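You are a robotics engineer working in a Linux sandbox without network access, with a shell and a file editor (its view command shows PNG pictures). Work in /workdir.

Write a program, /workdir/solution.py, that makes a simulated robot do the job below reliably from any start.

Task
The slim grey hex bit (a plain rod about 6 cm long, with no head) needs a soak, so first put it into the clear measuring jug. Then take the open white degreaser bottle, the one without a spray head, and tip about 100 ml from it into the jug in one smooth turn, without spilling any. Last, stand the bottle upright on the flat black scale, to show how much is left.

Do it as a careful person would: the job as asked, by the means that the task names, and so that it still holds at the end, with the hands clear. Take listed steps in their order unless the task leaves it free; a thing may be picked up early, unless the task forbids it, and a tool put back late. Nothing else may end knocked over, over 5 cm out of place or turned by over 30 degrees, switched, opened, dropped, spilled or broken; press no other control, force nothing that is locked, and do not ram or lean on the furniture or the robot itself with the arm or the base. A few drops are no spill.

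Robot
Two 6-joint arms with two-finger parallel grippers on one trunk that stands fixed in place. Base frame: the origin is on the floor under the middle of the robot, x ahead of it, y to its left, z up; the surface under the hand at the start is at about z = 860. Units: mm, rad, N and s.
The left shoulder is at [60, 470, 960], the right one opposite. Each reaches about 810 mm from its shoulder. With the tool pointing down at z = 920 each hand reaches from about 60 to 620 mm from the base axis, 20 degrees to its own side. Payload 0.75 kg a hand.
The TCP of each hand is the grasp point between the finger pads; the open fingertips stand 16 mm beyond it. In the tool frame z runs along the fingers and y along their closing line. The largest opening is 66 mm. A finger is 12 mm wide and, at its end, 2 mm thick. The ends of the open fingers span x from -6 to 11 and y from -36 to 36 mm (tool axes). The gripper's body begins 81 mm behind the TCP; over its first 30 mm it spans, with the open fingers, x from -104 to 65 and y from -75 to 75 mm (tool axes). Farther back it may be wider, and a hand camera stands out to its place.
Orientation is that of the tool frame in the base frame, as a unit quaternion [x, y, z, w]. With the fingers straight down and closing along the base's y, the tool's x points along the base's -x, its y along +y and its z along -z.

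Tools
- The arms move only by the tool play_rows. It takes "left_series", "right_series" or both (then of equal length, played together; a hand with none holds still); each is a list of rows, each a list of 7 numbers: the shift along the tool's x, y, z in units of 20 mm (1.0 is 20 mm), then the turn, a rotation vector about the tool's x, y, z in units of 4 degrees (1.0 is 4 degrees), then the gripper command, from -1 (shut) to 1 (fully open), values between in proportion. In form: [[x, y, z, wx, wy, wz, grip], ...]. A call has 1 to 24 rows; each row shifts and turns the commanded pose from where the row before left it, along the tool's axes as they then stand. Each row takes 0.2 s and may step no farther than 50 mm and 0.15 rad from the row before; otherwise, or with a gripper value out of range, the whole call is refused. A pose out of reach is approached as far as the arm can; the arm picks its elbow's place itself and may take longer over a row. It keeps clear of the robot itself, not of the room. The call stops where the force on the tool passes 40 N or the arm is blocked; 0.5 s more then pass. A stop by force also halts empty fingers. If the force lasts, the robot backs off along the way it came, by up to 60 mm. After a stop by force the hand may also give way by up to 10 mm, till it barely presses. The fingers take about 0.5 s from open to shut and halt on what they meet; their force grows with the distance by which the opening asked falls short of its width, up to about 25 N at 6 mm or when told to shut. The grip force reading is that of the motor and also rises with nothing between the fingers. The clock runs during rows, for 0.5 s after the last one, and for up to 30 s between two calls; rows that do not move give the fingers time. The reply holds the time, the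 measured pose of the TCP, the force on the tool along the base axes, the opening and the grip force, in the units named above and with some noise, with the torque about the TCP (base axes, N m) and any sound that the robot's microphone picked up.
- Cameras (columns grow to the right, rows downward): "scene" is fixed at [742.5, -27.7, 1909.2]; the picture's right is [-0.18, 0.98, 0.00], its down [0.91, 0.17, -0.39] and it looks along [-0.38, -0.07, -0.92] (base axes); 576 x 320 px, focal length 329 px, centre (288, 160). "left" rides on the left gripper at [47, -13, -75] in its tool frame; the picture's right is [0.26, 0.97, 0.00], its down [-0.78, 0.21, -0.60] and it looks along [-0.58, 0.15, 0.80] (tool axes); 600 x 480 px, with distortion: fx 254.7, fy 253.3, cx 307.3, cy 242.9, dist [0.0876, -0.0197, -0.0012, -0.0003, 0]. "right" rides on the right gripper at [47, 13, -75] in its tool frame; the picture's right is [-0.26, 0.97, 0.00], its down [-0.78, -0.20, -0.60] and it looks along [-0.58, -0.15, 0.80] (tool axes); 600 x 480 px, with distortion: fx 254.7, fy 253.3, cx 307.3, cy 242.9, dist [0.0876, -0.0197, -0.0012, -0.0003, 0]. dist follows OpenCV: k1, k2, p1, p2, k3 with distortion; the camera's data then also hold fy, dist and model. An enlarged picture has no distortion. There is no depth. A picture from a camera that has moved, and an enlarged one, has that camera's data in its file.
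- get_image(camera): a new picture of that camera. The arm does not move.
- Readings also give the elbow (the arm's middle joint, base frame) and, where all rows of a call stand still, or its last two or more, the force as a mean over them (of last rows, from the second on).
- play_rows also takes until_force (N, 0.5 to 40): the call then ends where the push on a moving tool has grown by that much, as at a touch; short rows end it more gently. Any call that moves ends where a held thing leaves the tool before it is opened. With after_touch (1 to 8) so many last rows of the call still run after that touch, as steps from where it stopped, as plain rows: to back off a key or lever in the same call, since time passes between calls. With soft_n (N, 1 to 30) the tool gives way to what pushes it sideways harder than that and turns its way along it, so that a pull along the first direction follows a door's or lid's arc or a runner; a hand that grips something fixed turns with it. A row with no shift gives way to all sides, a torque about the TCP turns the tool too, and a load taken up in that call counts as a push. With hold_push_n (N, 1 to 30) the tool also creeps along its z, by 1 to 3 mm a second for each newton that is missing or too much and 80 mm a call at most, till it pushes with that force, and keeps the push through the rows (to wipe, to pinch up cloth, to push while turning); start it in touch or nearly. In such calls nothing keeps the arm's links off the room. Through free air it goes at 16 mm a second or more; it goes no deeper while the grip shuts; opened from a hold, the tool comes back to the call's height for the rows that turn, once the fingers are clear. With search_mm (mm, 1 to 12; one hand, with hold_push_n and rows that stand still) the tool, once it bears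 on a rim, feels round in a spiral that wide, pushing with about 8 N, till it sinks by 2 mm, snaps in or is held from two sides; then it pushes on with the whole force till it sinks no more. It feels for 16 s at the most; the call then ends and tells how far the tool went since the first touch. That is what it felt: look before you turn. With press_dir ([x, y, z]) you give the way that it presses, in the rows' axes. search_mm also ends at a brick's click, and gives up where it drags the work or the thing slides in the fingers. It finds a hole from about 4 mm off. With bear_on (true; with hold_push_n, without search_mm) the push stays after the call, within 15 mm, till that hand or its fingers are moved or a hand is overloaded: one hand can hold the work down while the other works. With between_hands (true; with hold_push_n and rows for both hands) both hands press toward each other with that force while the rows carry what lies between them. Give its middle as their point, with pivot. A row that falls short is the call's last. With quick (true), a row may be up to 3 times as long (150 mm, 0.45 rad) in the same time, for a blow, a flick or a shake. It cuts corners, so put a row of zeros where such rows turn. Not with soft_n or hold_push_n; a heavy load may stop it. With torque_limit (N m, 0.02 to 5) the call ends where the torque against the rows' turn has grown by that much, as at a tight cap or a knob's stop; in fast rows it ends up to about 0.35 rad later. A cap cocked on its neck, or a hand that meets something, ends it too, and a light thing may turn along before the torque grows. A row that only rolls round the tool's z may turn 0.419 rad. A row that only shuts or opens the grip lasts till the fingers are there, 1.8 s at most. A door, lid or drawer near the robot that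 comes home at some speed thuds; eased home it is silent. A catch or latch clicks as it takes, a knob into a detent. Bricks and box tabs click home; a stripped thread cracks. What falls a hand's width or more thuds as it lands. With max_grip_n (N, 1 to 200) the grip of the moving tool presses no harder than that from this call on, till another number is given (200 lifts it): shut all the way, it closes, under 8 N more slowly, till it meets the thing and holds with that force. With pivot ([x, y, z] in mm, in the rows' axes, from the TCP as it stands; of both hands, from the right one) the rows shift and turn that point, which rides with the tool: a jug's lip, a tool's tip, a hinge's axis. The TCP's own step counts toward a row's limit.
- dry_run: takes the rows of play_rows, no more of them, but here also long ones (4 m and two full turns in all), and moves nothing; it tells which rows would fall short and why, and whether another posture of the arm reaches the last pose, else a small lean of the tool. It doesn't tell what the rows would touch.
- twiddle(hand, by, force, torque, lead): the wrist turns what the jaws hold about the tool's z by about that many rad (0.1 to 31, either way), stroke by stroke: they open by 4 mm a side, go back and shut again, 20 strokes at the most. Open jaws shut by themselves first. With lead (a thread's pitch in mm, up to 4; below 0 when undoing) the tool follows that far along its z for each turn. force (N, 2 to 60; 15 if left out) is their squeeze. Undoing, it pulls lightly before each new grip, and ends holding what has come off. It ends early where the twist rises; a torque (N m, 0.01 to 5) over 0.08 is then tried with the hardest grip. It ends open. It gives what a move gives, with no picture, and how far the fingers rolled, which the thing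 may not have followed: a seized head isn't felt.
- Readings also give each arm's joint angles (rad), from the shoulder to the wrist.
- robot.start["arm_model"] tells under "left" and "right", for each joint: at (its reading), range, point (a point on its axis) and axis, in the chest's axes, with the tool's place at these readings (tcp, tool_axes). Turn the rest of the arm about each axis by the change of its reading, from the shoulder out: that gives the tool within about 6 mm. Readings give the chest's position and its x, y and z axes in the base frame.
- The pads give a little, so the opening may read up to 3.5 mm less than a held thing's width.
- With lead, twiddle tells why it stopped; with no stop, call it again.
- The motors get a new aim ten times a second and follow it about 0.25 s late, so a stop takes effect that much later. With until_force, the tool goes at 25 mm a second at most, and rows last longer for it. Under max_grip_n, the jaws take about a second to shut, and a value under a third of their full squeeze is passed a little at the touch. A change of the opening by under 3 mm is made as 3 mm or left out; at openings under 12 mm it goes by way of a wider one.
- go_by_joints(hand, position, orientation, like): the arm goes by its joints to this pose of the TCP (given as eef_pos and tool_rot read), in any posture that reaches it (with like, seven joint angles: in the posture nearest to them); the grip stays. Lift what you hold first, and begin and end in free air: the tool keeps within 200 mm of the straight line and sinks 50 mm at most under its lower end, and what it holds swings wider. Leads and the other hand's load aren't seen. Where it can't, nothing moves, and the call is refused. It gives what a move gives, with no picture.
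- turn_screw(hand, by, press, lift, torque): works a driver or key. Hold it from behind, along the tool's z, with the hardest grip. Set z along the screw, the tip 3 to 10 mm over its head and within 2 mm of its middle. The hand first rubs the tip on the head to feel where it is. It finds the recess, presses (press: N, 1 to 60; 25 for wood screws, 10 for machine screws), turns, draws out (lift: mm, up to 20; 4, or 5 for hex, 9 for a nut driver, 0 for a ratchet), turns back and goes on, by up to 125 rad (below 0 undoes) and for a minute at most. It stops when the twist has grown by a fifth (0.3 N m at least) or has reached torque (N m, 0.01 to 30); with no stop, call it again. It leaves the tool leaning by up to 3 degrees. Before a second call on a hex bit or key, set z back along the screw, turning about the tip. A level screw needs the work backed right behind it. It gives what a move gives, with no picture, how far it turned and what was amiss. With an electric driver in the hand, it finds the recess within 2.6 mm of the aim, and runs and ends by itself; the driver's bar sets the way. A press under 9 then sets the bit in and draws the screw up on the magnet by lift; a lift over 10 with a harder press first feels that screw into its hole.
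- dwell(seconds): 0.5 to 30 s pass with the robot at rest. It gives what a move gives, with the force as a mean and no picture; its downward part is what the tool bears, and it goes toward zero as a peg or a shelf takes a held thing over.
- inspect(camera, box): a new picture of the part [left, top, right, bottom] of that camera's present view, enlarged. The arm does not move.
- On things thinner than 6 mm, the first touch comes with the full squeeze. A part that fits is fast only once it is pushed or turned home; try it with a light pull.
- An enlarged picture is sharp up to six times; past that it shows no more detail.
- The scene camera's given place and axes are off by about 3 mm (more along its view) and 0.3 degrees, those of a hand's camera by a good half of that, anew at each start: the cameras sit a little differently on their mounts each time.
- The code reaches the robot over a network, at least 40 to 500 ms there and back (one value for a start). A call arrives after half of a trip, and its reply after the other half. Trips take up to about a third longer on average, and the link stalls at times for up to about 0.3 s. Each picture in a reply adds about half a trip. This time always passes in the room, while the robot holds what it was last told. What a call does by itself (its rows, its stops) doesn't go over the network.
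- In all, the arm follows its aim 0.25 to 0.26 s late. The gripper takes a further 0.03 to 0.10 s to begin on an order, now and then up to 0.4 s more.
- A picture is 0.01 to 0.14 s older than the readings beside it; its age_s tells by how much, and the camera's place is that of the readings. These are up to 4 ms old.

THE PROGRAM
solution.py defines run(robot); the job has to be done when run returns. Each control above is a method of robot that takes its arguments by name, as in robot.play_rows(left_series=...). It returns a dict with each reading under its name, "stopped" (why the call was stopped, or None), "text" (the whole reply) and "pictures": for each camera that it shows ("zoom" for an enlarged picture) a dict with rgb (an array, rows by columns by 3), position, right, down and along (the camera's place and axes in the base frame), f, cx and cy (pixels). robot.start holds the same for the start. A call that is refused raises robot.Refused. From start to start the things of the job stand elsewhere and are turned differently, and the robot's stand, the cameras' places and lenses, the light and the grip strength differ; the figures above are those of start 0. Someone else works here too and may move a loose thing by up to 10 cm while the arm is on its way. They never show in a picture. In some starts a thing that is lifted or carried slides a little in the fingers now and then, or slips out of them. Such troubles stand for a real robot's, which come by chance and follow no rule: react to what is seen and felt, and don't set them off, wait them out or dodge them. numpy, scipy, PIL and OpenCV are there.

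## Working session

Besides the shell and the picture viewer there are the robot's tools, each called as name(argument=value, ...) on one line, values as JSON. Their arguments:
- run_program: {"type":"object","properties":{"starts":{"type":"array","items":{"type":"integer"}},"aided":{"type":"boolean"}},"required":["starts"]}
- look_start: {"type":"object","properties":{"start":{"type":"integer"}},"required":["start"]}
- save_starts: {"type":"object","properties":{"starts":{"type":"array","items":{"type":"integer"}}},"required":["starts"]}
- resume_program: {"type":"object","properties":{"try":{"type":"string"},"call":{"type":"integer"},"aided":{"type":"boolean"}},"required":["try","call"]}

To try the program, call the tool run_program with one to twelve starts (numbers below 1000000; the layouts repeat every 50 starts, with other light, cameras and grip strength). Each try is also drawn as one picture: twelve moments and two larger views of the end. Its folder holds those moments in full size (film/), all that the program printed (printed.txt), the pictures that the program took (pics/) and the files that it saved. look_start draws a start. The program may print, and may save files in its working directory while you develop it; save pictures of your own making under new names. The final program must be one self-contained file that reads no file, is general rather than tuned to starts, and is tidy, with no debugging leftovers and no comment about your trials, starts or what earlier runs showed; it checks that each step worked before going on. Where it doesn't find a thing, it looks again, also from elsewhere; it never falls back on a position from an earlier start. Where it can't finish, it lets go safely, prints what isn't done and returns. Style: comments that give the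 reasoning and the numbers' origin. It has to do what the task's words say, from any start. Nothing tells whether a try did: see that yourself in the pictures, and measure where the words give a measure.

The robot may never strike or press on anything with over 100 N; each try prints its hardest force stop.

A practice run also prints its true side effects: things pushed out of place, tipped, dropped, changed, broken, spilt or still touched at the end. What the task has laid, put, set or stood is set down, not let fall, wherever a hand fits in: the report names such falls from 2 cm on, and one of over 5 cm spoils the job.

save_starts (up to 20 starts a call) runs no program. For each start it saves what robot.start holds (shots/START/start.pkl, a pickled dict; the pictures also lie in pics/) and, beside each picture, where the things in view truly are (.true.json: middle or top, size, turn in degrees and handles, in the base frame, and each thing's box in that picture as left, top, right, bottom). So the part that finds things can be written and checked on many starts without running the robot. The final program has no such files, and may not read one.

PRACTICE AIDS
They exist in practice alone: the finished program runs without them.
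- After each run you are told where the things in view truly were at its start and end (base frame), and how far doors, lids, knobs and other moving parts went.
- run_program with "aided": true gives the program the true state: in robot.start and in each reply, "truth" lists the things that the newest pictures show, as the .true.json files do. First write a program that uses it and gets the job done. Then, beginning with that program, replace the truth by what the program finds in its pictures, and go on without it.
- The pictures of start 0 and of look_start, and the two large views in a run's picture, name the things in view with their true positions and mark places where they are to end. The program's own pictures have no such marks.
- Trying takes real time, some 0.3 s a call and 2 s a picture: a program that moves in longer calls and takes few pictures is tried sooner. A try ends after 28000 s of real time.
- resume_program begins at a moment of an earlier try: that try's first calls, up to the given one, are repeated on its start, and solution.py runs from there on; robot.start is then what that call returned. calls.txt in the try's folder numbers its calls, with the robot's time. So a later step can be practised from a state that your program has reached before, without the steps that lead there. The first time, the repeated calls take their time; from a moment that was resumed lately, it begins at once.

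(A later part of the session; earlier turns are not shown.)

```bash
cd /workdir && cat src/d_room.py
```

```text
# ------------------------------------------------------------------------------- keeping clear

CLUTTER = 50.0  # the small parts on the bench are no higher
CAMERA_AT = np.array([47.0, 13.0, -75.0])  # on the right hand, in tool axes; mirrored on the left
CAMERA_LOOKS = np.array([-0.58, -0.15, 0.80])


def box_points(low, high, spacing=14):
    """Points on the faces of a box, close enough that nothing on the bench fits between them."""
    lines = [np.linspace(a, b, 2 + int((b - a) / spacing)) for a, b in zip(low, high)]
    points = np.stack(np.meshgrid(*lines), -1).reshape(-1, 3)
    return points[np.any((points == low) | (points == high), axis=1)]


# Rail, motor, cable bracket and the camera (on either side), in tool axes, measured in pictures.
HAND_BODY = np.concatenate([box_points(*box) for box in (
    ((-20, -75, -96), (29, 75, -71)), ((-40, -20, -130), (8, 20, -96)),
    ((-112, -25, -135), (-65, 25, -92)), ((34, -26, -90), (62, 26, -62)))])
# Slices of a finger: z, lowest and highest x, thickness.
FINGER = np.array([(16, -2, 8, 3), (0, -7, 11, 10), (-14, -12, 14, 17), (-30, -18, 22, 22),
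                   (-42, -24, 27, 27), (-55, -27, 27, 28)], float)
BOTTLE_SKIN = np.concatenate([ring(bottle_radius(z), z, 14)[0] for z in (*range(2, 135, 14), 140, 155, 172, 188)])


def finger_points(gap):
    return np.array([(x, side * (gap / 2 + out), z) for z, low, high, thick in FINGER
                     for x in (low, (low + high) / 2, high) for out in (0, thick) for side in (1, -1)])


def arm_balls(arm, joints, carried):
    """Centres and radii of balls that make up hand and arm; `carried` are more points in tool axes."""
    elbow, wrist, tool = arm_points(arm.shoulder, joints)
    hand = place(tool, np.r_[HAND_BODY, carried])
    root = tool.at - 125 * tool.axes[..., 2]
    links = [np.moveaxis(np.linspace(a, b, n), 0, -2) for a, b, n in ((root, wrist, 5), (wrist, elbow, 12))]
    return np.concatenate([hand, *links], -2), np.r_[np.zeros(hand.shape[-2]), [30] * 5, [36] * 12]


def to_segment(radial, height, start, end):
    """The distance to a straight piece of a round body's wall."""
    dr, dz = end[0] - start[0], end[1] - start[1]
    share = np.clip(((radial - start[0]) * dr + (height - start[1]) * dz) / (dr * dr + dz * dz), 0, 1)
    return np.hypot(radial - start[0] - share * dr, height - start[1] - share * dz)


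def to_box(points, low, high):
    return norm(np.maximum(np.maximum(low - points, points - high), 0))


# An obstacle is a function that gives the distances of points from it.

def jug_obstacle(jug, hollow=False):
    def distance(points):
        local = (points - jug.at) @ jug.axes
        radial, height = norm(local[..., :2]), local[..., 2]
        wall = to_segment(radial, height, (JUG_BASE, 0), (JUG_RIM, JUG_HEIGHT)) - 1
        handle = to_box(local, np.array([JUG_RIM - 4, -JUG_HANDLE_HALF, 25]),
                        np.array([JUG_HANDLE_END, JUG_HANDLE_HALF, 135]))
        if hollow:
            return np.minimum(wall, handle)
        inside = radial < JUG_BASE + (JUG_RIM - JUG_BASE) * height / JUG_HEIGHT
        spout = to_box(local, np.array([-JUG_SPOUT_END, -12, 120]), np.array([-JUG_BASE, 12, JUG_HEIGHT]))
        return np.minimum(np.where(inside, height - JUG_HEIGHT, wall), np.minimum(handle, spout))
    return distance


def bottle_obstacle(bottle):
    corners = [(BOTTLE_RADIUS, 0), (BOTTLE_RADIUS, 132), (FLANGE_RADIUS, 164), (FLANGE_RADIUS, BOTTLE_HEIGHT),
               (0, BOTTLE_HEIGHT)]

    def distance(points):
        radial, height = norm((points - bottle.at)[..., :2]), points[..., 2] - bottle.at[2]
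        wall = np.min([to_segment(radial, height, a, b) for a, b in zip(corners, corners[1:])], 0)
        return np.where(radial < bottle_radius(height), -wall, wall)
    return distance


def balls_obstacle(centres, radii):
    """The other arm, or all that it sweeps; 15 mm more, as the robot shuns its own parts."""
    tree = cKDTree(centres.reshape(-1, 3))
    sizes = np.r_[np.broadcast_to(radii, centres.shape[:-1]).ravel(), 0]

    def distance(points):
        gaps, nearest = tree.query(points, distance_upper_bound=130)
        return gaps - sizes[nearest] - 15
    return distance


def floor_obstacle(height):
    return lambda points: points[..., 2] - BENCH - height


def far_side_obstacle(scale):
    """Tall things stand behind the scale, and the camera's mast stands at the robot's middle."""
    return lambda points: np.minimum(scale.at[0] + 135 - points[..., 0], norm(points[..., :2]) - 90)


def clearance(arm, joints, carried, obstacles):
    """For each posture, the least distance of hand, arm and load from the obstacles."""
    centres, radii = arm_balls(arm, joints, carried)
    return np.min([(obstacle(centres) - radii).min(-1) for obstacle in obstacles], 0)


def joint_path(*stations):
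    """Evenly through the given postures, in steps that move the hand by about a centimetre."""
    return np.concatenate([np.linspace(a, b, 2 + int(norm((b - a) * [50, 50, 35, 20, 20, 10])))
                           for a, b in zip(stations, stations[1:])])


def free_way(arm, start, goal, carried, obstacles):
    """A path between two postures that keeps 30 mm clear, or near a tight end no less than that end
    does; or None. Trial steps, most of them upward, branch out from both ends until two branches meet."""
    ends = np.array([start, goal])
    room, places = clearance(arm, ends, carried, obstacles)[:, None], arm.tool(ends).at[:, None]

    def clear(a, b):
        path = joint_path(a, b)
        needed = (room - 2 + norm(arm.tool(path).at - places) / 15).min(0)
        return np.all(clearance(arm, path, carried, obstacles) > np.minimum(needed, 30))

    random, trees, branch = np.random.default_rng(0), ([[start]], [[goal]]), [start]
    for trial in range(1500):
        own, facing = trees[trial % 2], trees[1 - trial % 2]
        if trial:
            branch = own[random.integers(len(own))]
            step = random.uniform(0.05, 1) * random.normal([0, -0.3, 0, 0, 0, 0], [0.2, 0.2, 0.25, 0.3, 0.3, 0.3])
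            branch = branch + [branch[-1] + step]
            if not (arm.reaches(branch[-1], 0.02) and clear(*branch[-2:])):
                continue
            own.append(branch)
        nearest = min(facing, key=lambda other: norm(other[-1] - branch[-1]) + other[-1][1])
        if clear(branch[-1], nearest[-1]):
            stations = (branch + nearest[::-1])[::-1 if trial % 2 else 1]
            for k in range(len(stations) - 2, 0, -1):  # leaves out the corners that are not needed
                if clear(stations[k - 1], stations[k + 1]):
                    del stations[k]
            return joint_path(*stations)
    return None


def combinations(**choices):
    """Every combination of the choices, as one array for each."""
    return [grid.ravel() for grid in np.meshgrid(*choices.values(), indexing="ij")]


def viewpoints(arm, eyes, target, obstacles):
    """Postures with the camera at one of the eyes and the target in the part of the picture that the
    fingers leave free, the best first."""
    mirror = np.array([1, -1 if arm.side == "left" else 1, 1])
    index, swing, pitch, roll = combinations(
        index=np.arange(len(eyes)), swing=np.radians(np.arange(-180, 180, 20)),
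        pitch=np.radians([0, 15, 30, 45, 60, 75, 90]), roll=(0, np.pi))
    axes = tool_axes(heading_of(target - arm.shoulder) + swing, pitch, roll)
    sight = np.einsum("ni,nij->nj", unit(target - eyes[index]), axes)
    joints = arm.solve(Pose(eyes[index] - axes @ (CAMERA_AT * mirror), axes))
    off = np.degrees(np.arccos(sight @ unit(CAMERA_LOOKS * mirror + [0.15, 0, 0.1])))
    fit = arm.reaches(joints, 0.12) & (off < 17)
    if not fit.any():
        return []
    gaps = clearance(arm, joints[fit], finger_points(FULL_GAP), obstacles)
    merit = np.minimum(gaps, 25) - off[fit] / 3 - norm(joints[fit] - PARKED)
    return [joints[fit][k] for k in np.argsort(-merit) if gaps[k] > 10]


# ------------------------------------------------------------------------ ways to hold and move

BIT_OPENING = 28.0  # 8 mm to spare on each side of the bit, and narrow enough for the jug
Grip = namedtuple("Grip", "arm path held")  # the path ends at the thing; held is its pose in tool axes
HELD_GAPS = {"bit": (6, 15), "bottle": (22, 31)}  # their widths, less what the pads give


def relative(pose, frame):
    return Pose((pose.at - frame.at) @ frame.axes, frame.axes.T @ pose.axes)


def tool_for(poses, held):
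    """The tool poses that bring a held thing to the given poses."""
    axes = poses.axes @ held.axes.T
    return Pose(poses.at - axes @ held.at, axes)


def bit_load(held):
    """Points on the bit and on the fingers, as these are when they have let it go."""
    return np.r_[finger_points(20), place(held, box_points((-BIT_LENGTH / 2, -6, 0), (BIT_LENGTH / 2, 6, BIT_THICKNESS)))]


def bit_grips(arm, bit, obstacles):
    """The best grips across the bit with the fingertips on the bench, as (merit, grip). The tool may
    lean along the bit, for reach and to keep its wide rail away from the jug and the bottle."""
    flip, swing, pitch, roll, cant, along = combinations(
        flip=(0, np.pi), swing=np.radians([0, -12, 12, -24, 24]), pitch=np.radians([90, 75, 62, 48]),
        roll=(0, np.pi), cant=np.radians([0, -12, 12]), along=(-18, 0, 18))
    heading = heading_of(bit.axes[:, 0]) + flip
    axes = turn(level(heading) * cant[:, None]) @ tool_axes(heading + swing, pitch, roll)
    fingers = finger_points(BIT_OPENING)
    at = bit.at + along[:, None] * level(heading) - axes @ [3, 0, 11]  # the middle of the pads' ends
    at[:, 2] = BENCH - (axes[:, 2] @ fingers.T).min(1)
    backs = np.linspace(70, 0, 8)[:, None]
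    paths = arm.solve(Pose(at[:, None] - backs * axes[:, None, :, 2], axes[:, None].repeat(len(backs), 1)))
    under_body = at[:, 2] - BENCH + (axes[:, 2] @ HAND_BODY.T).min(1)
    grips = []
    for k in np.flatnonzero(arm.reaches(paths).all(1) & (under_body > 10)):
        gap = clearance(arm, paths[k, ::2][::-1], fingers, obstacles).min()
        gap = min(gap, clearance(arm, paths[k, -1], fingers, obstacles))
        # Leaning, and gripping the near end, lets the bit hang deepest in the jug.
        hang = np.cos(pitch[k]) * (BIT_LENGTH / 2 - along[k])
        merit = min(gap, 25) + min(under_body[k], 25) / 3 + hang / 8 - 20 * abs(swing[k]) - 35 * abs(cant[k])
        if gap > 4 + 6 * arm.caution and arm.can_follow(paths[k]):
            lying = Pose(bit.at, about(2, heading[k] + swing[k]))  # the pads turn it into line with them
            grips.append((merit, Grip(arm, paths[k], relative(lying, Pose(at[k], axes[k])))))
    return sorted(grips, key=lambda grip: -grip[0])[:6]


def way_into_jug(grip, jug, obstacles):
    """A path from over the jug straight down into it, as deep as the hand fits; or None."""
    arm, carried = grip.arm, bit_load(grip.held)
    swing, pitch, aside, ahead = combinations(swing=np.radians(np.arange(-180, 180, 20)), pitch=np.radians([90, 80, 68, 58]),
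                                              aside=(0, -12, 12), ahead=(0, 12))
    radial = heading_of(jug.at - arm.shoulder)
    axes = turn(level(radial + np.pi / 2) * (pitch - np.pi / 2)[:, None]) @ tool_axes(radial + swing, np.pi / 2, 0)
    middle = jug.at + aside[:, None] * axes[..., 0] * [1, 1, 0] + ahead[:, None] * level(radial)
    lowest = (axes[:, 2] @ carried.T).min(1)
    obstacles = obstacles + [jug_obstacle(jug, hollow=True)]
    for depth in (52, 38, 22, 5):
        heights = np.linspace(JUG_HEIGHT + 25 - lowest, JUG_HEIGHT - depth, 14).T[..., None]
        paths = arm.solve(Pose(middle[:, None] + heights * UP, axes[:, None].repeat(14, 1)))
        usable = np.flatnonzero(arm.reaches(paths).all(1))
        if len(usable):
            gaps = clearance(arm, paths[usable][:, [4, 7, 10, 13]], carried, obstacles).min(1)
            best = np.argmax(np.minimum(gaps, 16) - 2 * np.abs(swing[usable]))
            if gaps[best] > 11 and arm.can_follow(paths[usable[best]]):
                return paths[usable[best]]
    return None


# The bottle is 70 mm wide and the jaws open 66, so it is taken by the neck, from the side and with
# the camera on top. The pads go between the ring (172 mm up) and the lip (188 mm), so that they
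# lie flat and stay dry. A pose of the held bottle has its x along the tool's heading.
NECK_GRIP_HEIGHT = 179.3
PAD_FLAT = 8.5, 16.0  # along the tool's z; farther in, the pads fall away
NECK_IN_TOOL = np.array([2.5, 0.0, 11.0])
CARRY_HEIGHT = CLUTTER + 15
# The heading is given as a swing from the line to the shoulder. Its sign cannot change while the
# bottle is held: at no swing a joint would have to pass its stop.
SWINGS = np.radians([25, 18, 35, 48, 62])
Hold = namedtuple("Hold", "arm sign pitch")
Goal = namedtuple("Goal", "hold pose pour post", defaults=(None, None))  # for a pour: whence it is watched
Trip = namedtuple("Trip", "goal start route")


def neck_hold(hold):
    """The bottle's pose in the tool's axes."""
    axes = tool_axes(0.0, hold.pitch, np.pi)
    return relative(Pose(np.zeros(3), np.eye(3)), Pose(NECK_GRIP_HEIGHT * UP - axes @ NECK_IN_TOOL, axes))


def upright(arm, feet, swings):
    return Pose(feet, about(2, heading_of(feet - arm.shoulder) + swings))


def swing_of(arm, bottle):
    return heading_of(bottle.axes[:, 0] @ about(2, heading_of(bottle.at - arm.shoulder)))


def lifted(bottle, height=CARRY_HEIGHT):
    return Pose(np.r_[bottle.at[:2], BENCH + height], bottle.axes)


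def bottle_load(held):
    return np.r_[finger_points(2 * NECK_RADIUS), place(held, BOTTLE_SKIN)]


def drawn_back(tool, by=75):
    return shifted(tool, -by * tool.axes[:, 2])


def standing_poses(hold, foot, obstacles):
    """The poses in which the hand can take the bottle from that spot or leave it there, the best first."""
    arm, held, options = hold.arm, neck_hold(hold), []
    for swing in hold.sign * SWINGS:
        bottle = upright(arm, foot, swing)
        path = arm.solve(between(drawn_back(tool_for(bottle, held)), tool_for(bottle, held)))
        above = arm.solve(tool_for(lifted(bottle), held))
        if arm.can_follow(path) and arm.reaches(above):
            gap = clearance(arm, path, finger_points(FULL_GAP), obstacles).min()
            if gap > 9 + 11 * arm.caution:
                options.append((min(gap, 30) + 50 * min(above[2], 1.05), bottle))  # room, and a bent elbow
    return [bottle for _, bottle in sorted(options, key=lambda option: -option[0])]


def carry_route(hold, start, end, obstacles):
    """The upright bottle's poses from above one pose to above another: straight if that is clear,
    else with the least detour, and only as the last resort high enough to pass over the jug."""
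    arm, held, a, b = hold.arm, neck_hold(hold), lifted(start).at, lifted(end).at
    across, rise = np.cross(UP, unit(b - a)), (JUG_HEIGHT + 35 - CARRY_HEIGHT) * UP
    routes = [[a, b]] + [[a, a + share * (b - a) + side * across, b]
                         for side in (50, -50, 100, -100, 160, -160, 230, -230) for share in (0.5, 0.2, 0.8)]
    routes += [[a, a + first * (b - a) + rise, a + last * (b - a) + rise, b] for first, last in ((0, 1), (0, 0.6), (0.4, 1))]
    for corners in routes:
        feet = np.concatenate([np.linspace(p, q, 4 + int(norm(q - p) / 12)) for p, q in zip(corners, corners[1:])])
        route = upright(arm, feet, np.linspace(swing_of(arm, start), swing_of(arm, end), len(feet)))
        path = arm.solve(tool_for(route, held))
        if arm.can_follow(path[3:], 0.04):  # the start itself has been reached, or was checked
            gaps = clearance(arm, path, bottle_load(held), obstacles)
            if gaps.min() > max(min(18, gaps[0] - 3, gaps[-1] - 3), min(6, gaps[0] - 1)):
                return route
    return None


# Pouring: the bottle starts upright beside the jug and turns about the tool's heading, so that its
# weight bears on the pads' faces and cannot twist it between them.
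Pour = namedtuple("Pour", "jug heading side")
STEEPEST = np.radians(108)
# Tilts in degrees, and the mouth's distance from the jug's axis and its height at each. The flank
# keeps 2 cm from the rim. The mouth ends short of the middle, as the stream carries on, and so high
# that the gripper's rail, then on end, just clears the rim.
POUR_WAY = np.array([(0, 128, BOTTLE_HEIGHT + CARRY_HEIGHT), (30, 78, 252), (45, 42, 249), (56, 18, 243),
                     (70, 15, 230), (90, 15, 220)]).T
# The turn is one call of 24 rows, so that it never halts. It goes by about 8 degrees a row while
# nothing can run out, and eases through the last 10. The way back cuts the stream at once.
TIP_PACE = np.interp(np.arange(24), [0, 2, 9.5, 13, 16, 23], [3, 8, 8, 3.2, 1.3, 0.5])
BACK_PACE = np.interp(np.arange(24), [0, 1, 17, 23], [3, 5, 5, 1])


def pouring(pour, tilts):
    """The bottle's poses at these tilts."""
    tilts = np.asarray(tilts, float)[..., None]
    toward = level(pour.heading + pour.side * np.pi / 2)
    short, height = (np.interp(np.degrees(tilts), POUR_WAY[0], column) for column in POUR_WAY[1:])
    mouth = pour.jug.at - short * toward + height * UP
    axes = turn(np.cross(UP, toward) * tilts) @ about(2, pour.heading)
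    return Pose(mouth - BOTTLE_HEIGHT * axes[..., 2], axes)


def pours(hold, jug, obstacles):
    """The pours that can be made with this hold, as (clearance, pour, the arm's whole path)."""
    arm, held = hold.arm, neck_hold(hold)
    for swing, side in itertools.product(hold.sign * np.radians([20, 30, 42, 55, 70]), (1, -1)):
        pour = Pour(jug, heading_of(jug.at - arm.shoulder) + swing, side)
        path = arm.solve(tool_for(pouring(pour, np.linspace(0, STEEPEST, 30)), held))
        if arm.can_follow(path, 0.09) and swing_of(arm, pouring(pour, 0.0)) * hold.sign > 0:
            gap = clearance(arm, path, bottle_load(held), obstacles).min()
            if gap > 10:
                yield gap, pour, path


def watch_posts(watcher, jug, obstacles):
    """The postures from which a hand sees the jug's foot from the side, and not through the handle."""
    heading, distance, height = combinations(heading=np.radians(np.arange(0, 360, 15)),
                                             distance=(190, 240, 290), height=(100, 135))
    eyes = jug.at + distance[:, None] * level(heading) + height[:, None] * UP
    return viewpoints(watcher, eyes[level(heading) @ jug.axes[:, 0] < 0.85], jug.at + 40 * UP,
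                      obstacles + [floor_obstacle(CLUTTER)])


def post_for(pour, sweep, watcher, posts):
    """The best of the posts that is clear of all that the pour sweeps, with no bottle in its view; or None."""
    toward_bottle = unit(pouring(pour, 0.0).at - pour.jug.at)
    for post in posts:
        if unit(watcher.tool(post).at - pour.jug.at) @ toward_bottle < 0.5:
            if clearance(watcher, post, finger_points(FULL_GAP), [sweep]) > 25:
                return post
    return None
```

```bash
cd /workdir && sed -n 1,330p src/e_job.py
```

```text
# -------------------------------------------------------------------------------------- the job

FINDERS = {"bit": find_bit, "jug": find_jug, "scale": find_scale, "bottle": find_bottle}
WORK_AREA = (180, -520), (800, 480)  # where a hand could take or leave a thing
WANTED, TOLERANCE = 100.0, 20.0  # ml
# The bottle is turned so far that this much more would run out in the end: the flow then has
# slowed to some ml a second when the jug has its share, and a degree of error does not stop it.
SURPLUS = 65.0
CUT_OFF = 0.2  # s for which the stream runs on after the order to turn back has arrived
ATTEMPTS = 9


def area_round(pose, half):
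    return pose.at[:2] - half, pose.at[:2] + half


def free_of_fingers(view, arm):
    """1 where the fingers do not cover a hand camera's picture."""
    free, fingers = np.ones(view.rgb.shape[:2], np.float32), finger_points(arm.gap)
    for side in (1, -1):
        pixels = view.project(place(arm.pose, fingers[(fingers[:, 1] * side > 0) & (fingers[:, 2] > -45)]))
        cv2.fillConvexPoly(free, cv2.convexHull(np.clip(pixels, -9000, 9000).astype(np.int32)), 0)
    return free


def camera_error(view, arm):
    """How far a hand's camera sits from its given place, by where the fingers show in it; or None."""
    fits = [fit_edges(view, lambda eye: finger_outline(arm.gap), shifted(arm.pose, arm.pose.axes @ [x, y, 0]),
                      (2, 2, 2, 0, 0, 0), reach=2) for x, y in itertools.product((0, -2, 2), repeat=2)]
    fingers, share = max(fits, key=lambda fit: fit[1])
    NOTE("mount", (arm.pose.at - fingers.at) @ fingers.axes, share)
    return (arm.pose.at - fingers.at) @ fingers.axes if share > 0.6 else None


class Job:
    def __init__(self, robot):
        self.robot = robot
        self.arms = [Arm(robot, "left"), Arm(robot, "right")]
        self.scene = View(robot.start["pictures"]["scene"])
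        self.map = None
        self.things = {}  # where each thing last stood
        self.holding = None  # the name of the thing that a hand holds now
        self.grip = None  # and the grip on it
        self.hold = None  # for the bottle, the kind of grip as well
        self.bit_is_in = False
        self.fill = None  # ml in the bottle, if known
        self.regrips = 0
        self.poured = 0.0  # ml in the jug
        self.bottle_is_weighed = False

    def work(self):
        """Does whatever is still to do, from a fresh look at the bench."""
        self.survey()
        for arm in self.arms:
            self.calibrate(arm)
        if not self.bit_is_in:
            self.put_bit_in_jug()
        if self.poured < WANTED - TOLERANCE:
            self.pour()
        self.stand_bottle_on_scale()

    def undone(self):
        steps = {"the bit is not in the jug": self.bit_is_in,
                 f"the jug holds {self.poured:.0f} ml": abs(self.poured - WANTED) <= TOLERANCE,
                 "the bottle is not on the scale": self.bottle_is_weighed}
        return [words for words, done in steps.items() if not done]

    # ---- looking

    def zoom(self, camera, box):
        return self.robot.inspect(camera=camera, box=box)["pictures"]["zoom"]

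    def scene_zoom(self, point, radius):
        return View(self.zoom("scene", self.scene.box_round(point, radius)))

    def hand_zoom(self, arm, view, point, radius):
        return arm.view(self.zoom(arm.side, view.box_round(point, radius)))

    def look(self, arm):
        """A picture from a hand, which also corrects where the hand is believed to be."""
        picture = self.robot.get_image(camera=arm.side)["pictures"][arm.side]
        if arm.mount is None:
            arm.mount = camera_error(arm.view(picture), arm)
        view = arm.view(picture)
        found = self.map.locate(view, 0.4 if arm.sightings else 1.0)
        NOTE("look", arm.side, *((found[0], np.degrees(turn_of(found[1]))) if found else ("NOT LOCATED",)))
        LOOK(self, arm, view, found)
        if found is not None:
            shift, rotation = found
            pose = arm.pose
            arm.sighted_at(Pose(view.at + shift + rotation @ (pose.at - view.at), rotation @ pose.axes))
        return arm.view(picture)

    def overview(self):
        """The work area through the scene camera's zoom, with the arms out of the way."""
        for arm in self.arms:
            self.park(arm)
        whole = View(self.robot.get_image(camera="scene")["pictures"]["scene"])
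        wanted, size = whole.project(Sheet(*WORK_AREA, 30).points()), whole.size // 3 + [10, 6]
        corners = itertools.product(*(np.linspace(0, end, 3).astype(int) for end in whole.size - size))
        return stitch(whole, [View(self.zoom("scene", [*map(int, corner), *map(int, corner + size)]))
                              for corner in corners
                              if np.all((wanted > corner) & (wanted < corner + size), -1).sum() > 5])

    def survey(self):
        """Maps the bench and finds the things; the hands look for what the scene camera misses."""
        overview = self.overview()
        self.map = BenchMap(overview)
        needless = {"bit"} if self.bit_is_in or self.holding == "bit" else set()
        missing = self.find_all(overview, [name for name in FINDERS if name not in needless])
        for heading, arm in itertools.product((0.75, 1.15, 0.4), self.arms):
            if missing:
                missing = self.find_all(self.look_from_above(arm, heading), missing)
                self.park(arm)
        if missing:
            raise Trouble("could not find the " + " or the ".join(missing))
        self.bit_is_in = self.bit_is_in or not needless and self.is_in_jug(self.things["bit"])

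    def find(self, name, view, area):
        """The thing's pose, or None. The bottle may stand on the scale as well as on the bench."""
        if name == "bottle" and "scale" in self.things:
            scale = self.things["scale"]
            bottle = find_bottle(view, area_round(scale, 130), SCALE_TOP)
            if bottle is not None and np.all(np.abs(relative(bottle, scale).at[:2]) < SCALE_HALF):
                return bottle
        return FINDERS[name](view, area)

    def find_all(self, view, names):
        """Notes the named things that the view shows, and returns the other names."""
        missing = []
        for name in names:
            pose = self.find(name, view, WORK_AREA)
            if pose is None:
                missing.append(name)
            else:
                self.things[name] = pose
        return missing

    def is_in_jug(self, bit):
        return bit is not None and norm(bit.at - self.things["jug"].at) < JUG_BASE

    def look_from_above(self, arm, heading, posture=LOOKING_DOWN):
        """A look at the bench from above everything on it, turned inward by the heading."""
        self.travel(arm, (posture + [heading, 0, 0, 0, 0, 0]) * (MIRROR if arm.side == "left" else 1))
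        return self.look(arm)

    def calibrate(self, arm):
        """Before a hand goes near anything. It takes two unlike postures to tell the joints' errors
        from the shoulder's; for the second the tool is level, as it is for the bottle."""
        for heading, posture in itertools.product((0.8, 1.1, 0.55), (LOOKING_DOWN, LOOKING_AHEAD)):
            if len(arm.sightings) < 2:
                self.look_from_above(arm, heading, posture)
        self.park(arm)
        if len(arm.sightings) < 2:
            raise Trouble(f"the {arm.side} hand's camera does not recognise the bench")

    def still_there(self, name, view):
        """Whether the view shows the thing; it is trouble if it shows it in a new place."""
        known = self.things[name]
        CHECK(name, view, known)
        if name != "bit" and shows_in_place(view, known, {"jug": jug_outline, "bottle": bottle_outline}[name]):
            return True
        seen = self.find(name, view, area_round(known, 170))
        if seen is None:
            return False
        if norm((seen.at - known.at)[:2]) > 10:
            self.things[name] = seen
            raise Trouble(f"the {name} is no longer where it was")
        return True

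    def seen_from_above(self, name):
        return self.still_there(name, self.scene_zoom(self.things[name].at + 70 * UP, 200))

    def check_tall_things(self, but=None):
        for name in ("jug", "bottle"):
            if name not in (but, self.holding):
                self.seen_from_above(name)

    def confirm(self, name, hand_view):
        """Just before a hand closes in on a thing: it has to be seen, and its tall neighbours unmoved."""
        self.check_tall_things(but=name)
        if not (self.still_there(name, hand_view) or self.seen_from_above(name)):
            raise Trouble(f"the {name} is not to be seen")

    # ---- moving

    def other(self, arm):
        return self.arms[1 - self.arms.index(arm)]

    def obstacles(self, arm, but=()):
        """All that an arm has to avoid while the other is parked, but the named things and the one in hand."""
        found = [balls_obstacle(*arm_balls(self.other(arm), PARKED, finger_points(FULL_GAP)))]
        for name, shape in (("jug", jug_obstacle), ("bottle", bottle_obstacle), ("scale", far_side_obstacle)):
            if name in self.things and name not in but and name != self.holding:
                found.append(shape(self.things[name]))
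        return found

    def plan(self, search):
        """What a search finds; if it finds nothing, it is repeated with ever less room to spare."""
        for caution in (1.0, 0.6, 0.3, 0.1):
            for arm in self.arms:
                arm.caution = caution
            if (found := search()) is not None:
                NOTE("caution", caution)
                return found
        return None

    def load(self, arm):
        """Points on the fingers and on what they hold, in tool axes."""
        if self.holding is None or self.grip.arm is not arm:
            return finger_points(arm.gap)
        return {"bit": bit_load, "bottle": bottle_load}[self.holding](self.grip.held)

    def travel(self, arm, goal):
        """A free move. A hand that has not yet been located stays over all that can stand here."""
        arm.back_out()
        other = self.other(arm)
        obstacles = [balls_obstacle(*arm_balls(other, other.joints, self.load(other))), *self.obstacles(arm)[1:],
                     floor_obstacle(CLUTTER - 20 if arm.sightings else BOTTLE_HEIGHT)]
        path = free_way(arm, arm.joints, goal, self.load(arm), obstacles)
        if path is None:
            raise Trouble(f"the {arm.side} arm finds no free way")
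        arm.follow(path, 30)

    def park(self, arm):
        if np.abs(PARKED - arm.joints).max() > 0.15:
            self.travel(arm, PARKED)

    def recover(self):
        """After trouble: finds out what is still held, stands the bottle down and frees the hands."""
        if self.holding:
            self.grip.arm.grip(0)
            if not HELD_GAPS[self.holding][0] < self.grip.arm.gap < HELD_GAPS[self.holding][1]:
                self.holding = None
        if self.holding == "bottle":
            self.park(self.other(self.grip.arm))
            self.stand_bottle_aside(self.held_pose().at)
        for arm in self.arms:
            if self.holding and self.grip.arm is arm:
                arm.back_out()
            else:
                arm.grip(min(arm.gap + 12, FULL_GAP))
                arm.back_out()
                arm.grip(FULL_GAP)

    def let_go(self):
        """The end of a job that could not be finished: nothing stays in the hands."""
        self.recover()
        if self.holding == "bit":
            self.put_bit_back()
        for arm in self.arms:
            self.park(arm)

    def check_held(self):
        low, high = HELD_GAPS[self.holding]
        if not low < self.grip.arm.gap < high:
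            lost, self.holding = self.holding, None
            raise Trouble(f"the {lost} is not in the fingers")

    # ---- the bit

    def into_jug(self, grip):
        return way_into_jug(grip, self.things["jug"], self.obstacles(grip.arm, but=["jug"]))

    def put_bit_in_jug(self):
        path = self.take_bit() if self.holding is None else self.plan(lambda: self.into_jug(self.grip))
        if path is None:
            self.put_bit_back()
            raise Trouble("the hand that has the bit no longer reaches into the jug")
        arm, jug = self.grip.arm, self.things["jug"]
        self.travel(arm, path[0])
        self.confirm("jug", self.look(arm))
        arm.way_out = arm.tool(path[0])
        arm.line_to(arm.way_out, within=3)
        self.check_held()
        arm.line_to(arm.tool(path[-1]), step=10)
        self.check_held()
        arm.grip(22)
        self.holding = None
        arm.back_out()
        arm.grip(FULL_GAP)
        close = self.hand_zoom(arm, self.look(arm), jug.at, 70)
        self.park(arm)
        # Against the jug's wall the bit is hard to make out; then it must at least lie nowhere else.
        if not self.is_in_jug(find_bit(close, area_round(jug, 75), least=0.45)):
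            stray = find_bit(self.overview(), WORK_AREA)
            if stray is not None and not self.is_in_jug(stray):
                raise Trouble("the bit has missed the jug")
        self.bit_is_in = True

    def bit_way(self):
        """The best grip on the bit that has a way into the jug, and that way; or None."""
        options = [option for arm in self.arms for option in bit_grips(arm, self.things["bit"], self.obstacles(arm))]
        for _, grip in sorted(options, key=lambda option: -option[0]):
            if (onward := self.into_jug(grip)) is not None:
                return grip, onward
        return None

    def take_bit(self):
        """Takes the bit and gives the way on into the jug."""
        grip, onward = self.plan(self.bit_way) or (None, None)
        if grip is None:
            away = (self.things["bottle"].at - self.things["bit"].at) * [1, 1, 0]
            if norm(away) < 110:  # the bottle stands in the hand's way
                self.stand_bottle_aside(self.things["bit"].at + 200 * unit(away))
            raise Trouble("no hand can bring the bit to the jug")
        arm = grip.arm
        above, down = arm.tool(grip.path[0]), arm.tool(grip.path[-1])
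        NOTE("bit grip", arm.side, down.axes[:, 2], down.axes[:, 0])
        self.travel(arm, grip.path[0])
        self.confirm("bit", self.look(arm))
        arm.grip(BIT_OPENING)
        arm.way_out = above
        arm.line_to(above, within=3)
        arm.line_to(shifted(down, 12 * UP), step=12, within=1.5)
        # The joints are soft: aiming 2 mm into the bench just rests the fingertips on it.
        arm.line_to(shifted(down, -2 * UP), step=4, pressing=True)
        arm.grip(0)
        NOTE("bit gap", arm.gap, arm.pose.at - down.at, arm.reading("force"))
        self.grip, self.holding = grip, "bit"
        arm.line_to(shifted(down, 12 * UP))
        arm.back_out()
        self.check_held()
        return onward

    def put_bit_back(self):
        arm, path, _ = self.grip
        self.travel(arm, path[0])
```

```bash
cd /workdir && sed -n 331,641p src/e_job.py; cat src/f_run.py; cat dev/dbg.py; cat dev/mk.sh dev/short.sh
```

```text
        arm.way_out = arm.pose
        arm.line_to(arm.tool(path[-1]), step=8, pressing=True)
        self.holding = None
        self.recover()

    # ---- handling the bottle

    def holds(self):
        """Every way to hold the bottle; a level tool is best, as it keeps the pads flat on the neck."""
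        return [Hold(arm, sign, pitch) for pitch in (0.0, 0.2) for arm in self.arms for sign in (1, -1)]

    def stands(self, foot, holds):
        """The goals at which one of the holds has the bottle standing on that spot."""
        return [Goal(hold, pose) for hold in holds
                for pose in standing_poses(hold, foot, self.obstacles(hold.arm, but=["bottle"]))]

    def trip(self, starts, goals):
        """The way from one of the starts to the first of the goals that has one; or None."""
        for goal, start in itertools.product(goals, starts):
            if start.hold == goal.hold:
                route = carry_route(goal.hold, start.pose, goal.pose, self.obstacles(goal.hold.arm, but=["bottle"]))
                if route is not None:
                    return Trip(goal, start.pose, route)
        return None

    def starts(self):
        """How a trip can begin, as things are now."""
        if self.holding == "bottle":
            return [Goal(self.hold, self.held_pose())]
        return self.stands(self.things["bottle"].at, self.holds())

    def free_spots(self, near):
        """Spots of bare bench with room for the bottle; near and roomy ones first."""
        sheet, bare = self.map.sheet, self.map.wood.copy()
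        for name, radius in (("bit", 45), ("bottle", 50)):  # they leave their places
            if name in self.things:
                bare |= norm(sheet.xy - self.things[name].at[:2]) < radius
        room = cv2.distanceTransform(bare.astype(np.uint8), cv2.DIST_L2, 5) * sheet.step
        points = sheet.points()
        usable = (room > BOTTLE_RADIUS + 6) & (jug_obstacle(self.things["jug"])(points + 100 * UP) > BOTTLE_RADIUS + 25)
        merit = np.where(usable, 2 * np.minimum(room, 65) - norm(points - near), -np.inf)
        return [points[cell] for cell in sheet.peaks(merit, 60, 30) if usable[cell]]

    def trips_to(self, goals):
        """One trip to one of the goals, or else two with a change of hold on a free spot; or None."""
        starts = self.starts()
        if trip := self.trip(starts, goals):
            return [trip]
        for spot in self.free_spots(np.mean([self.things[name].at for name in ("jug", "bottle")], 0)):
            stands = self.stands(spot, self.holds())
            if (onward := self.trip(stands, goals)) and (trip := self.trip(starts, stands)):
                return [trip, onward]
        return None

    def bring_bottle(self, goals):
        """Carries the bottle to one of the goals that a function lists, and gives that one."""
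        trips = self.plan(lambda: self.trips_to(goals()))
        if trips is None:
            raise Trouble("no way is found for the bottle")
        for trip in trips[:-1]:
            self.make(trip)
            self.set_down(trip.goal.pose)
        self.make(trips[-1])
        return trips[-1].goal

    def stand_bottle_aside(self, near):
        holds = [self.hold] if self.holding else self.holds()
        goals = lambda: [goal for spot in self.free_spots(near) for goal in self.stands(spot, holds)]
        self.set_down(self.bring_bottle(goals).pose)

    def make(self, trip):
        if self.holding is None:
            self.take_bottle(trip.goal.hold, trip.start)
        arm = self.grip.arm
        self.move_bottle(Pose(trip.route.at[0], trip.route.axes[0]))
        self.check_tall_things()
        arm.follow(arm.solve(tool_for(trip.route, self.grip.held)), 14)
        self.check_bottle_held()

    def measure_bottle(self, arm, view, guess):
        """The bottle's pose, tilt included, as a hand's camera sees it."""
        close, fits = self.hand_zoom(arm, view, guess.at + 150 * guess.axes[:, 2], 55), []
        for slide in (0, 5, 10):  # down through the fingers
            bottle, share = shifted(guess, -slide * guess.axes[:, 2]), 0.0
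            for picture, reach in ((view, 6), (close, 2.5)):
                bottle, share = fit_edges(picture, bottle_outline, bottle, (5, 5, 5, 0.05, 0.05, 0), reach,
                                          hinge=FLANGE_HEIGHT, free=free_of_fingers(picture, arm))
            fits.append((bottle, share))
            if share > 0.85 or self.holding != "bottle":
                break
        bottle, share = max(fits, key=lambda fit: fit[1])
        NOTE("bottle fit", bottle.at + 179 * bottle.axes[:, 2] - guess.at - 179 * guess.axes[:, 2], np.degrees(bottle.axes[:2, 2]), [f[1] for f in fits])
        if share < 0.6:
            raise Trouble(f"the bottle is not where the {arm.side} hand expects it")
        return bottle

    def take_bottle(self, hold, bottle):
        arm, held = hold.arm, neck_hold(hold)
        NOTE("take bottle", arm.side, np.degrees(swing_of(arm, bottle)), hold.pitch, bottle.at)
        outside = drawn_back(tool_for(bottle, held))
        self.park(self.other(arm))
        self.travel(arm, arm.solve(outside))
        self.confirm("bottle", self.look(arm))
        arm.way_out = outside
        # Each look from nearer corrects the last; the pads have only 1.5 mm to spare up and down.
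        for back, within in ((45, 3), (20, 1.5), (0, 1.0)):
            arm.line_to(drawn_back(tool_for(bottle, held), back), step=10, within=within)
            arm.ease()
            seen = self.measure_bottle(arm, self.look(arm), bottle)
            bottle = shifted(bottle, seen.at - bottle.at + NECK_GRIP_HEIGHT * (seen.axes[:, 2] - UP))
        for _ in range(3):
            miss = tool_for(bottle, held).at - arm.pose.at
            NOTE("neck miss", miss)
            if abs(miss[2]) < 0.9 and norm(miss) < 1.8:
                break
            arm.line_to(tool_for(bottle, held), within=0.8)
            arm.ease()
        arm.grip(2 * NECK_RADIUS + 12)  # shutting in two steps lets the pads meet the neck slowly
        arm.grip(0)
        NOTE("neck gap", arm.gap, arm.reading("grasp_force"))
        self.grip, self.hold, self.holding = Grip(arm, None, held), hold, "bottle"
        self.check_held()
        arm.way_out = None
        self.move_bottle(shifted(bottle, 14 * UP), within=5)
        self.check_bottle_held()

    def held_pose(self):
        tool = self.grip.arm.pose
        return Pose(tool.at + tool.axes @ self.grip.held.at, tool.axes @ self.grip.held.axes)

    def move_bottle(self, pose, **options):
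        self.grip.arm.line_to(tool_for(pose, self.grip.held), **{"step": 10, **options})

    def check_bottle_held(self):
        """Sees how the bottle hangs in the fingers now."""
        self.check_held()
        arm = self.grip.arm
        view = self.look(arm)
        self.grip = self.grip._replace(held=relative(self.measure_bottle(arm, view, self.held_pose()), arm.pose))
        NOTE("held", relative(arm.pose, self.held_pose()).at, self.held_pose().at, arm.gap)
        TRUTH(self, "held")

    def set_down(self, bottle):
        """Lowers the bottle into that pose, lets go and draws the hand back."""
        arm = self.grip.arm
        if bottle.at[2] > BENCH:
            self.check_scale_under_hand()
        self.move_bottle(shifted(bottle, 16 * UP), within=2.5)
        # The soft joints turn a few mm too low into a light push. The foot is down when it stays behind.
        for depth in (6, 11, 16):
            self.move_bottle(shifted(bottle, -depth * UP), step=4, pressing=True)
            NOTE("down", depth, self.held_pose().at - bottle.at, arm.reading("force"))
            if self.held_pose().at[2] > bottle.at[2] - depth + 3.5:
                break
        TRUTH(self, "down")
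        arm.ease()
        arm.grip(2 * NECK_RADIUS + 8)
        self.things["bottle"], self.holding = bottle, None
        arm.way_out = shifted(drawn_back(arm.pose), 12 * UP)
        arm.grip(FULL_GAP)
        arm.back_out()

    # ---- the pour

    def measure_fill(self):
        """Looks in through the mouth. The steeper look shows the wall up to 105 mm, the flatter one above."""
        bottle = self.things["bottle"]
        mouth = bottle.at + BOTTLE_HEIGHT * UP
        for arm, (aside, height) in itertools.product(sorted(self.arms, key=lambda arm: norm(arm.shoulder - mouth)),
                                                      ((40, 125), (52, 105))):
            eyes = mouth + aside * level(np.arange(6) * np.pi / 3) + height * UP
            for joints in viewpoints(arm, eyes, mouth, self.obstacles(arm))[:1]:
                self.park(self.other(arm))
                self.travel(arm, joints)
                view = self.look(arm)
                self.confirm("bottle", view)
                seen = self.measure_bottle(arm, view, bottle)
                fill = read_fill(self.hand_zoom(arm, view, mouth, 20), seen)
                DUMP("fill", self, seen)
                if fill is not None:
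                    return fill
        raise Trouble("the degreaser's level is not to be seen in the bottle")

    def pour_goals(self):
        """Where a pour can begin that the other hand can watch. Best are those from which the same
        hold goes on to the scale; then come a level tool, room to spare and a short way."""
        jug, options = self.things["jug"], []
        posts = {arm: watch_posts(arm, jug, self.obstacles(arm, but=["bottle"])) for arm in self.arms}
        pan_goals = self.pan_goals()
        for hold in self.holds():
            arm, watcher = hold.arm, self.other(hold.arm)
            for gap, pour, path in pours(hold, jug, self.obstacles(arm, but=["bottle"])):
                sweep = balls_obstacle(*arm_balls(arm, path[::2], bottle_load(neck_hold(hold))))
                goal = Goal(hold, pouring(pour, 0.0), pour, post_for(pour, sweep, watcher, posts[watcher]))
                if goal.post is not None:
                    cost = norm(goal.pose.at - self.things["bottle"].at) / 40 - min(gap, 20)
                    options.append(((self.trip([goal], pan_goals) is None, hold.pitch, cost), goal))
        return [goal for _, goal in sorted(options, key=lambda option: option[0])]

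    def pour(self):
        self.fill = self.fill or self.measure_fill()
        hold, start, pour, post = self.bring_bottle(self.pour_goals)
        arm, watcher = hold.arm, self.other(hold.arm)
        NOTE("pour", arm.side, np.degrees(pour.heading), pour.side, self.fill)
        self.travel(watcher, post)
        watcher.ease()
        view = self.look(watcher)
        jug, share = fit_edges(view, jug_outline, pour.jug, (3, 3, 3, 0.01, 0.01, 0.02), hinge=70,
                               free=free_of_fingers(view, watcher))
        NOTE("watch", view.at - jug.at, jug.at - pour.jug.at, share)
        box = view.box_round(jug.at + 15 * UP, 62)
        gauge = lambda: read_jug(watcher.view(self.zoom(watcher.side, box)), jug)
        period = self.time_of(gauge)
        DUMP("empty", self, jug, view)
        self.check_grip_for_pouring()
        self.move_bottle(start, within=3)
        if not self.seen_from_above("jug") and share < 0.4:
            raise Trouble("the jug is not to be seen")
        self.tip(pour, gauge, period)
        self.park(watcher)
        if self.poured < WANTED - TOLERANCE:
            raise Trouble("too little has run into the jug")

    def check_grip_for_pouring(self):
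        """Off the flat of the pads the neck would roll, and a pad beyond the lip would catch the
        stream. Each fresh grip makes it likelier that the measure is off, so it is allowed more."""
        self.check_bottle_held()
        up, _, out = place(self.grip.held, NECK_GRIP_HEIGHT * UP[None])[0]
        NOTE("neck off", up - NECK_IN_TOOL[0], out, self.grip.arm.gap)
        if max(NECK_IN_TOOL[0] - 2.6 - up, PAD_FLAT[0] - out, out - PAD_FLAT[1]) > 0.6 * self.regrips:
            self.regrips += 1
            raise Trouble("the bottle has slid in the fingers")

    def turn_bottle(self, pour, tilts):
        arm = self.grip.arm
        arm.step_through(arm.solve(tool_for(pouring(pour, tilts), self.grip.held)))
        NOTE("tilt", np.degrees(tilts[-1]), np.degrees(tilt_of(self.held_pose())),
             place(self.held_pose(), BOTTLE_HEIGHT * UP[None])[0] - place(pouring(pour, tilts[-1]), BOTTLE_HEIGHT * UP[None])[0])

    def time_of(self, look):
        """How long a look takes. Only moves tell the time; their round trip is two thirds of a picture's."""
        start = self.robot.dwell(seconds=0.5)["t"]
        for _ in range(3):
            look()
        return (self.robot.dwell(seconds=0.5)["t"] - start - 0.5) / (3 + 2 / 3)

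    def tip(self, pour, gauge, lag):
        """One turn of the bottle up to the tilt that its fill calls for, and back when the jug has its share."""
        tilt = tilt_keeping(max(self.fill - (WANTED - self.poured) - SURPLUS, 10))
        period, volumes, self.fill = max(lag, 0.45), [], None
        try:
            self.turn_bottle(pour, tilt * np.cumsum(TIP_PACE) / TIP_PACE.sum())
            for _ in range(int(20 / period)):
                volumes.append(gauge())
                DUMP("pour", self)
                TRUTH(self, "tipped")
                now, flow = trend(volumes, period)
                self.poured = now + flow * (lag + CUT_OFF)  # if the bottle were turned back now
                NOTE("volume", volumes[-1], now, flow, self.poured, lag)
                if self.poured + max(flow, 4) * period > WANTED:
                    time.sleep(max(WANTED - self.poured, 0) / max(flow, 4))
                    self.poured = max(self.poured, WANTED)
                    break
                # Before the stream thins out and breaks, the turn goes on a little.
                if WANTED - now > max(18, 4 * flow) and len(volumes) * period > 1.4 and tilt < STEEPEST - 0.03:
                    self.turn_bottle(pour, tilt + np.array([0.01, 0.02, 0.028]))
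                    tilt, volumes = tilt + 0.028, []
                else:
                    time.sleep(period - lag)
        finally:
            self.turn_bottle(pour, tilt_of(self.held_pose()) * (1 - np.cumsum(BACK_PACE) / BACK_PACE.sum()))
            NOTE("poured", self.poured, gauge())
            DUMP("pour", self)

    # ---- the scale

    def pan(self):
        scale = self.things["scale"]
        return scale.at + PAN_AHEAD * scale.axes[:, 0] * np.sign(scale.axes[0, 0]) + SCALE_TOP * UP

    def pan_goals(self):
        """The pan's middle; at the end of an arm's reach 20 mm nearer, or at need 30."""
        goals = []
        for hold in self.holds():
            back = (hold.arm.shoulder - self.pan()) * [1, 1, 0]
            goals += self.stands(self.pan() + unit(back) * np.clip(norm(back) - 680, 0, 32 - 12 * hold.arm.caution), [hold])
        return goals

    def check_scale_under_hand(self):
        """Hand and bottle hide part of the scale, but had it been moved, wood would show in its place."""
        scale = self.things["scale"]
        view, sheet = self.scene_zoom(scale.at, 200), Sheet(*area_round(scale, 190), 1)
        rgb, valid = sheet.lay(view, view.rgb, SCALE_TOP)
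        inside = np.all(np.abs((sheet.points() - scale.at) @ scale.axes)[..., :2] < SCALE_HALF - 5, -1)
        bared = (wood_mask(rgb, valid, wood_tone(view)) & inside).sum()
        NOTE("scale bared", bared)
        if bared > 600:  # mm2: a shift of about a centimetre
            raise Trouble("the scale is no longer where it was")

    def stands_on_pan(self, bottle):
        """The pan is 140 mm square or more, so within 38 mm of its middle all of the foot is on it."""
        return bottle is not None and np.all(np.abs((bottle.at - self.pan()) @ self.things["scale"].axes) < [38, 38, 9])

    def stand_bottle_on_scale(self):
        if self.holding == "bottle" or not self.stands_on_pan(self.things["bottle"]):
            self.set_down(self.bring_bottle(self.pan_goals).pose)
            self.park(self.grip.arm)
        view = self.scene_zoom(self.pan() + 70 * UP, 200)
        if not self.stands_on_pan(find_bottle(view, area_round(self.things["scale"], 130), SCALE_TOP)):
            raise Trouble("the bottle is not to be seen on the scale")
        self.bottle_is_weighed = True


def run(robot):
    job = Job(robot)
    for attempt in range(ATTEMPTS):
        try:
            if attempt:
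                job.recover()
            job.work()
            break
        except (Trouble, robot.Refused) as trouble:
            print(f"Attempt {attempt + 1}: {trouble}")
            NOTE("TROUBLE", str(trouble))
    else:
        try:
            job.let_go()
        except (Trouble, robot.Refused) as trouble:
            print(f"While letting go: {trouble}")
    print("Not done: " + "; ".join(job.undone()) if job.undone() else f"Done, with {job.poured:.0f} ml in the jug.")
    FINISH(job)


import pickle
np.set_printoptions(precision=2,suppress=True,linewidth=200)
LOG=open('log.txt','w')
def NOTE(*a): print(*[np.round(x,2) if not isinstance(x,str) else x for x in a],file=LOG,flush=True)
def LEAD(arm,heading,short): NOTE('   lead',arm.side,'t',arm.reply['t'],heading.astype(int),(short*1000).round(),(arm.lead*1000).round().ravel())
LAST={}
_zoom=Job.zoom
def _z(self,camera,box):
    r=self.robot.inspect(camera=camera,box=box); LAST['r']=r; LAST['cam']=camera; return r['pictures']['zoom']
Job.zoom=_z
def TRUTH(job,tag):
    for t in LAST['r'].get('truth',[]):
        if t['name']=='degreaser bottle': NOTE('   truth',tag,str({k:v for k,v in t.items() if k not in('name','box','size','handles')}),job.held_pose().at+94*job.held_pose().axes[:,2])
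DUMPS=[]
def DUMP(tag,job,*more):
    arm=[a for a in job.arms if a.side==LAST['cam']][0]
    DUMPS.append((tag,dict(arm.view(LAST['r']['pictures']['zoom']).__dict__),[tuple(m) if isinstance(m,Pose) else dict(m.__dict__) for m in more]))
def FINISH(job):
    pickle.dump(DUMPS,open('dumps.pkl','wb'))
    if 'scale' in job.things:
        s=job.things['scale']; v=job.scene_zoom(s.at-85*s.axes[:,0]*np.sign(s.axes[0,0]),45); cv2.imwrite('display.png',v.rgb[...,::-1])
def CHECK(name,view,known): DUMPS.append(('check '+name,dict(view.__dict__),[tuple(known)]))
MOVES=[]
def FORCE(arm): MOVES.append(dict(side=arm.side,t=arm.reply['t'],aim=arm.solve(arm.aim),read=arm.solve(arm.read_pose),force=np.array(arm.reading('force')),moment=np.array(arm.reading('moment')),gap=arm.gap,stopped=arm.reply['stopped']))
LOOKS=[]
def LOOK(job,arm,view,found):
    pose=arm.pose; true=None
    if found is not None: true=(view.at+found[0]+found[1]@(pose.at-view.at),found[1]@pose.axes)
    LOOKS.append(dict(side=arm.side,t=arm.reply['t'],read=arm.solve(arm.read_pose),aim=arm.solve(arm.aim),believed=tuple(pose),true=true,mount=arm.mount.copy(),holding=job.holding,score=job.map.score,n=len(MOVES)))
_FIN=FINISH
def FINISH(job):
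    pickle.dump((MOVES,LOOKS),open('moves.pkl','wb')); _FIN(job)
#!/bin/bash
cd /workdir; cat src/[a-f]_*.py dev/dbg.py "$@" > solution.py; python3 -m py_compile solution.py
#!/bin/bash
for d in "$@"; do echo "== $d"; grep -E "^(tilt 9|tilt [5-8]|tilt 1|volume|poured|   truth tipped|fill|TROUBLE|take|neck off|caution 0|bit grip|look .* NOT)" /workdir/runs/$d/log.txt | sed -e "s/.*'tilt': \([0-9.]*\).*/TT \1/" -e 's/^\(tilt [0-9.]* [0-9.]*\).*/\1/' -e 's/^\(fill [0-9.]* [0-9.]*\).*/\1/' -e 's/^\(bit grip [a-z]*\).*/\1/' -e 's/^take bottle \([a-z]* [-0-9.]* [0-9.]*\).*/take \1/' | awk '/^TT/{if(!n++)printf "%s | ",$0; next} /NOT LOC/{k++; next} /^volume/{printf "%.0f ",$2; lag=$6; next} /^poured/{printf "lag %s %s | ",lag,$0; next} /TROUBLE/{printf "\n   %s\n   ",substr($0,1,120); next} {printf "%s | ",$0} END{print "unlocated",k}'; done
```

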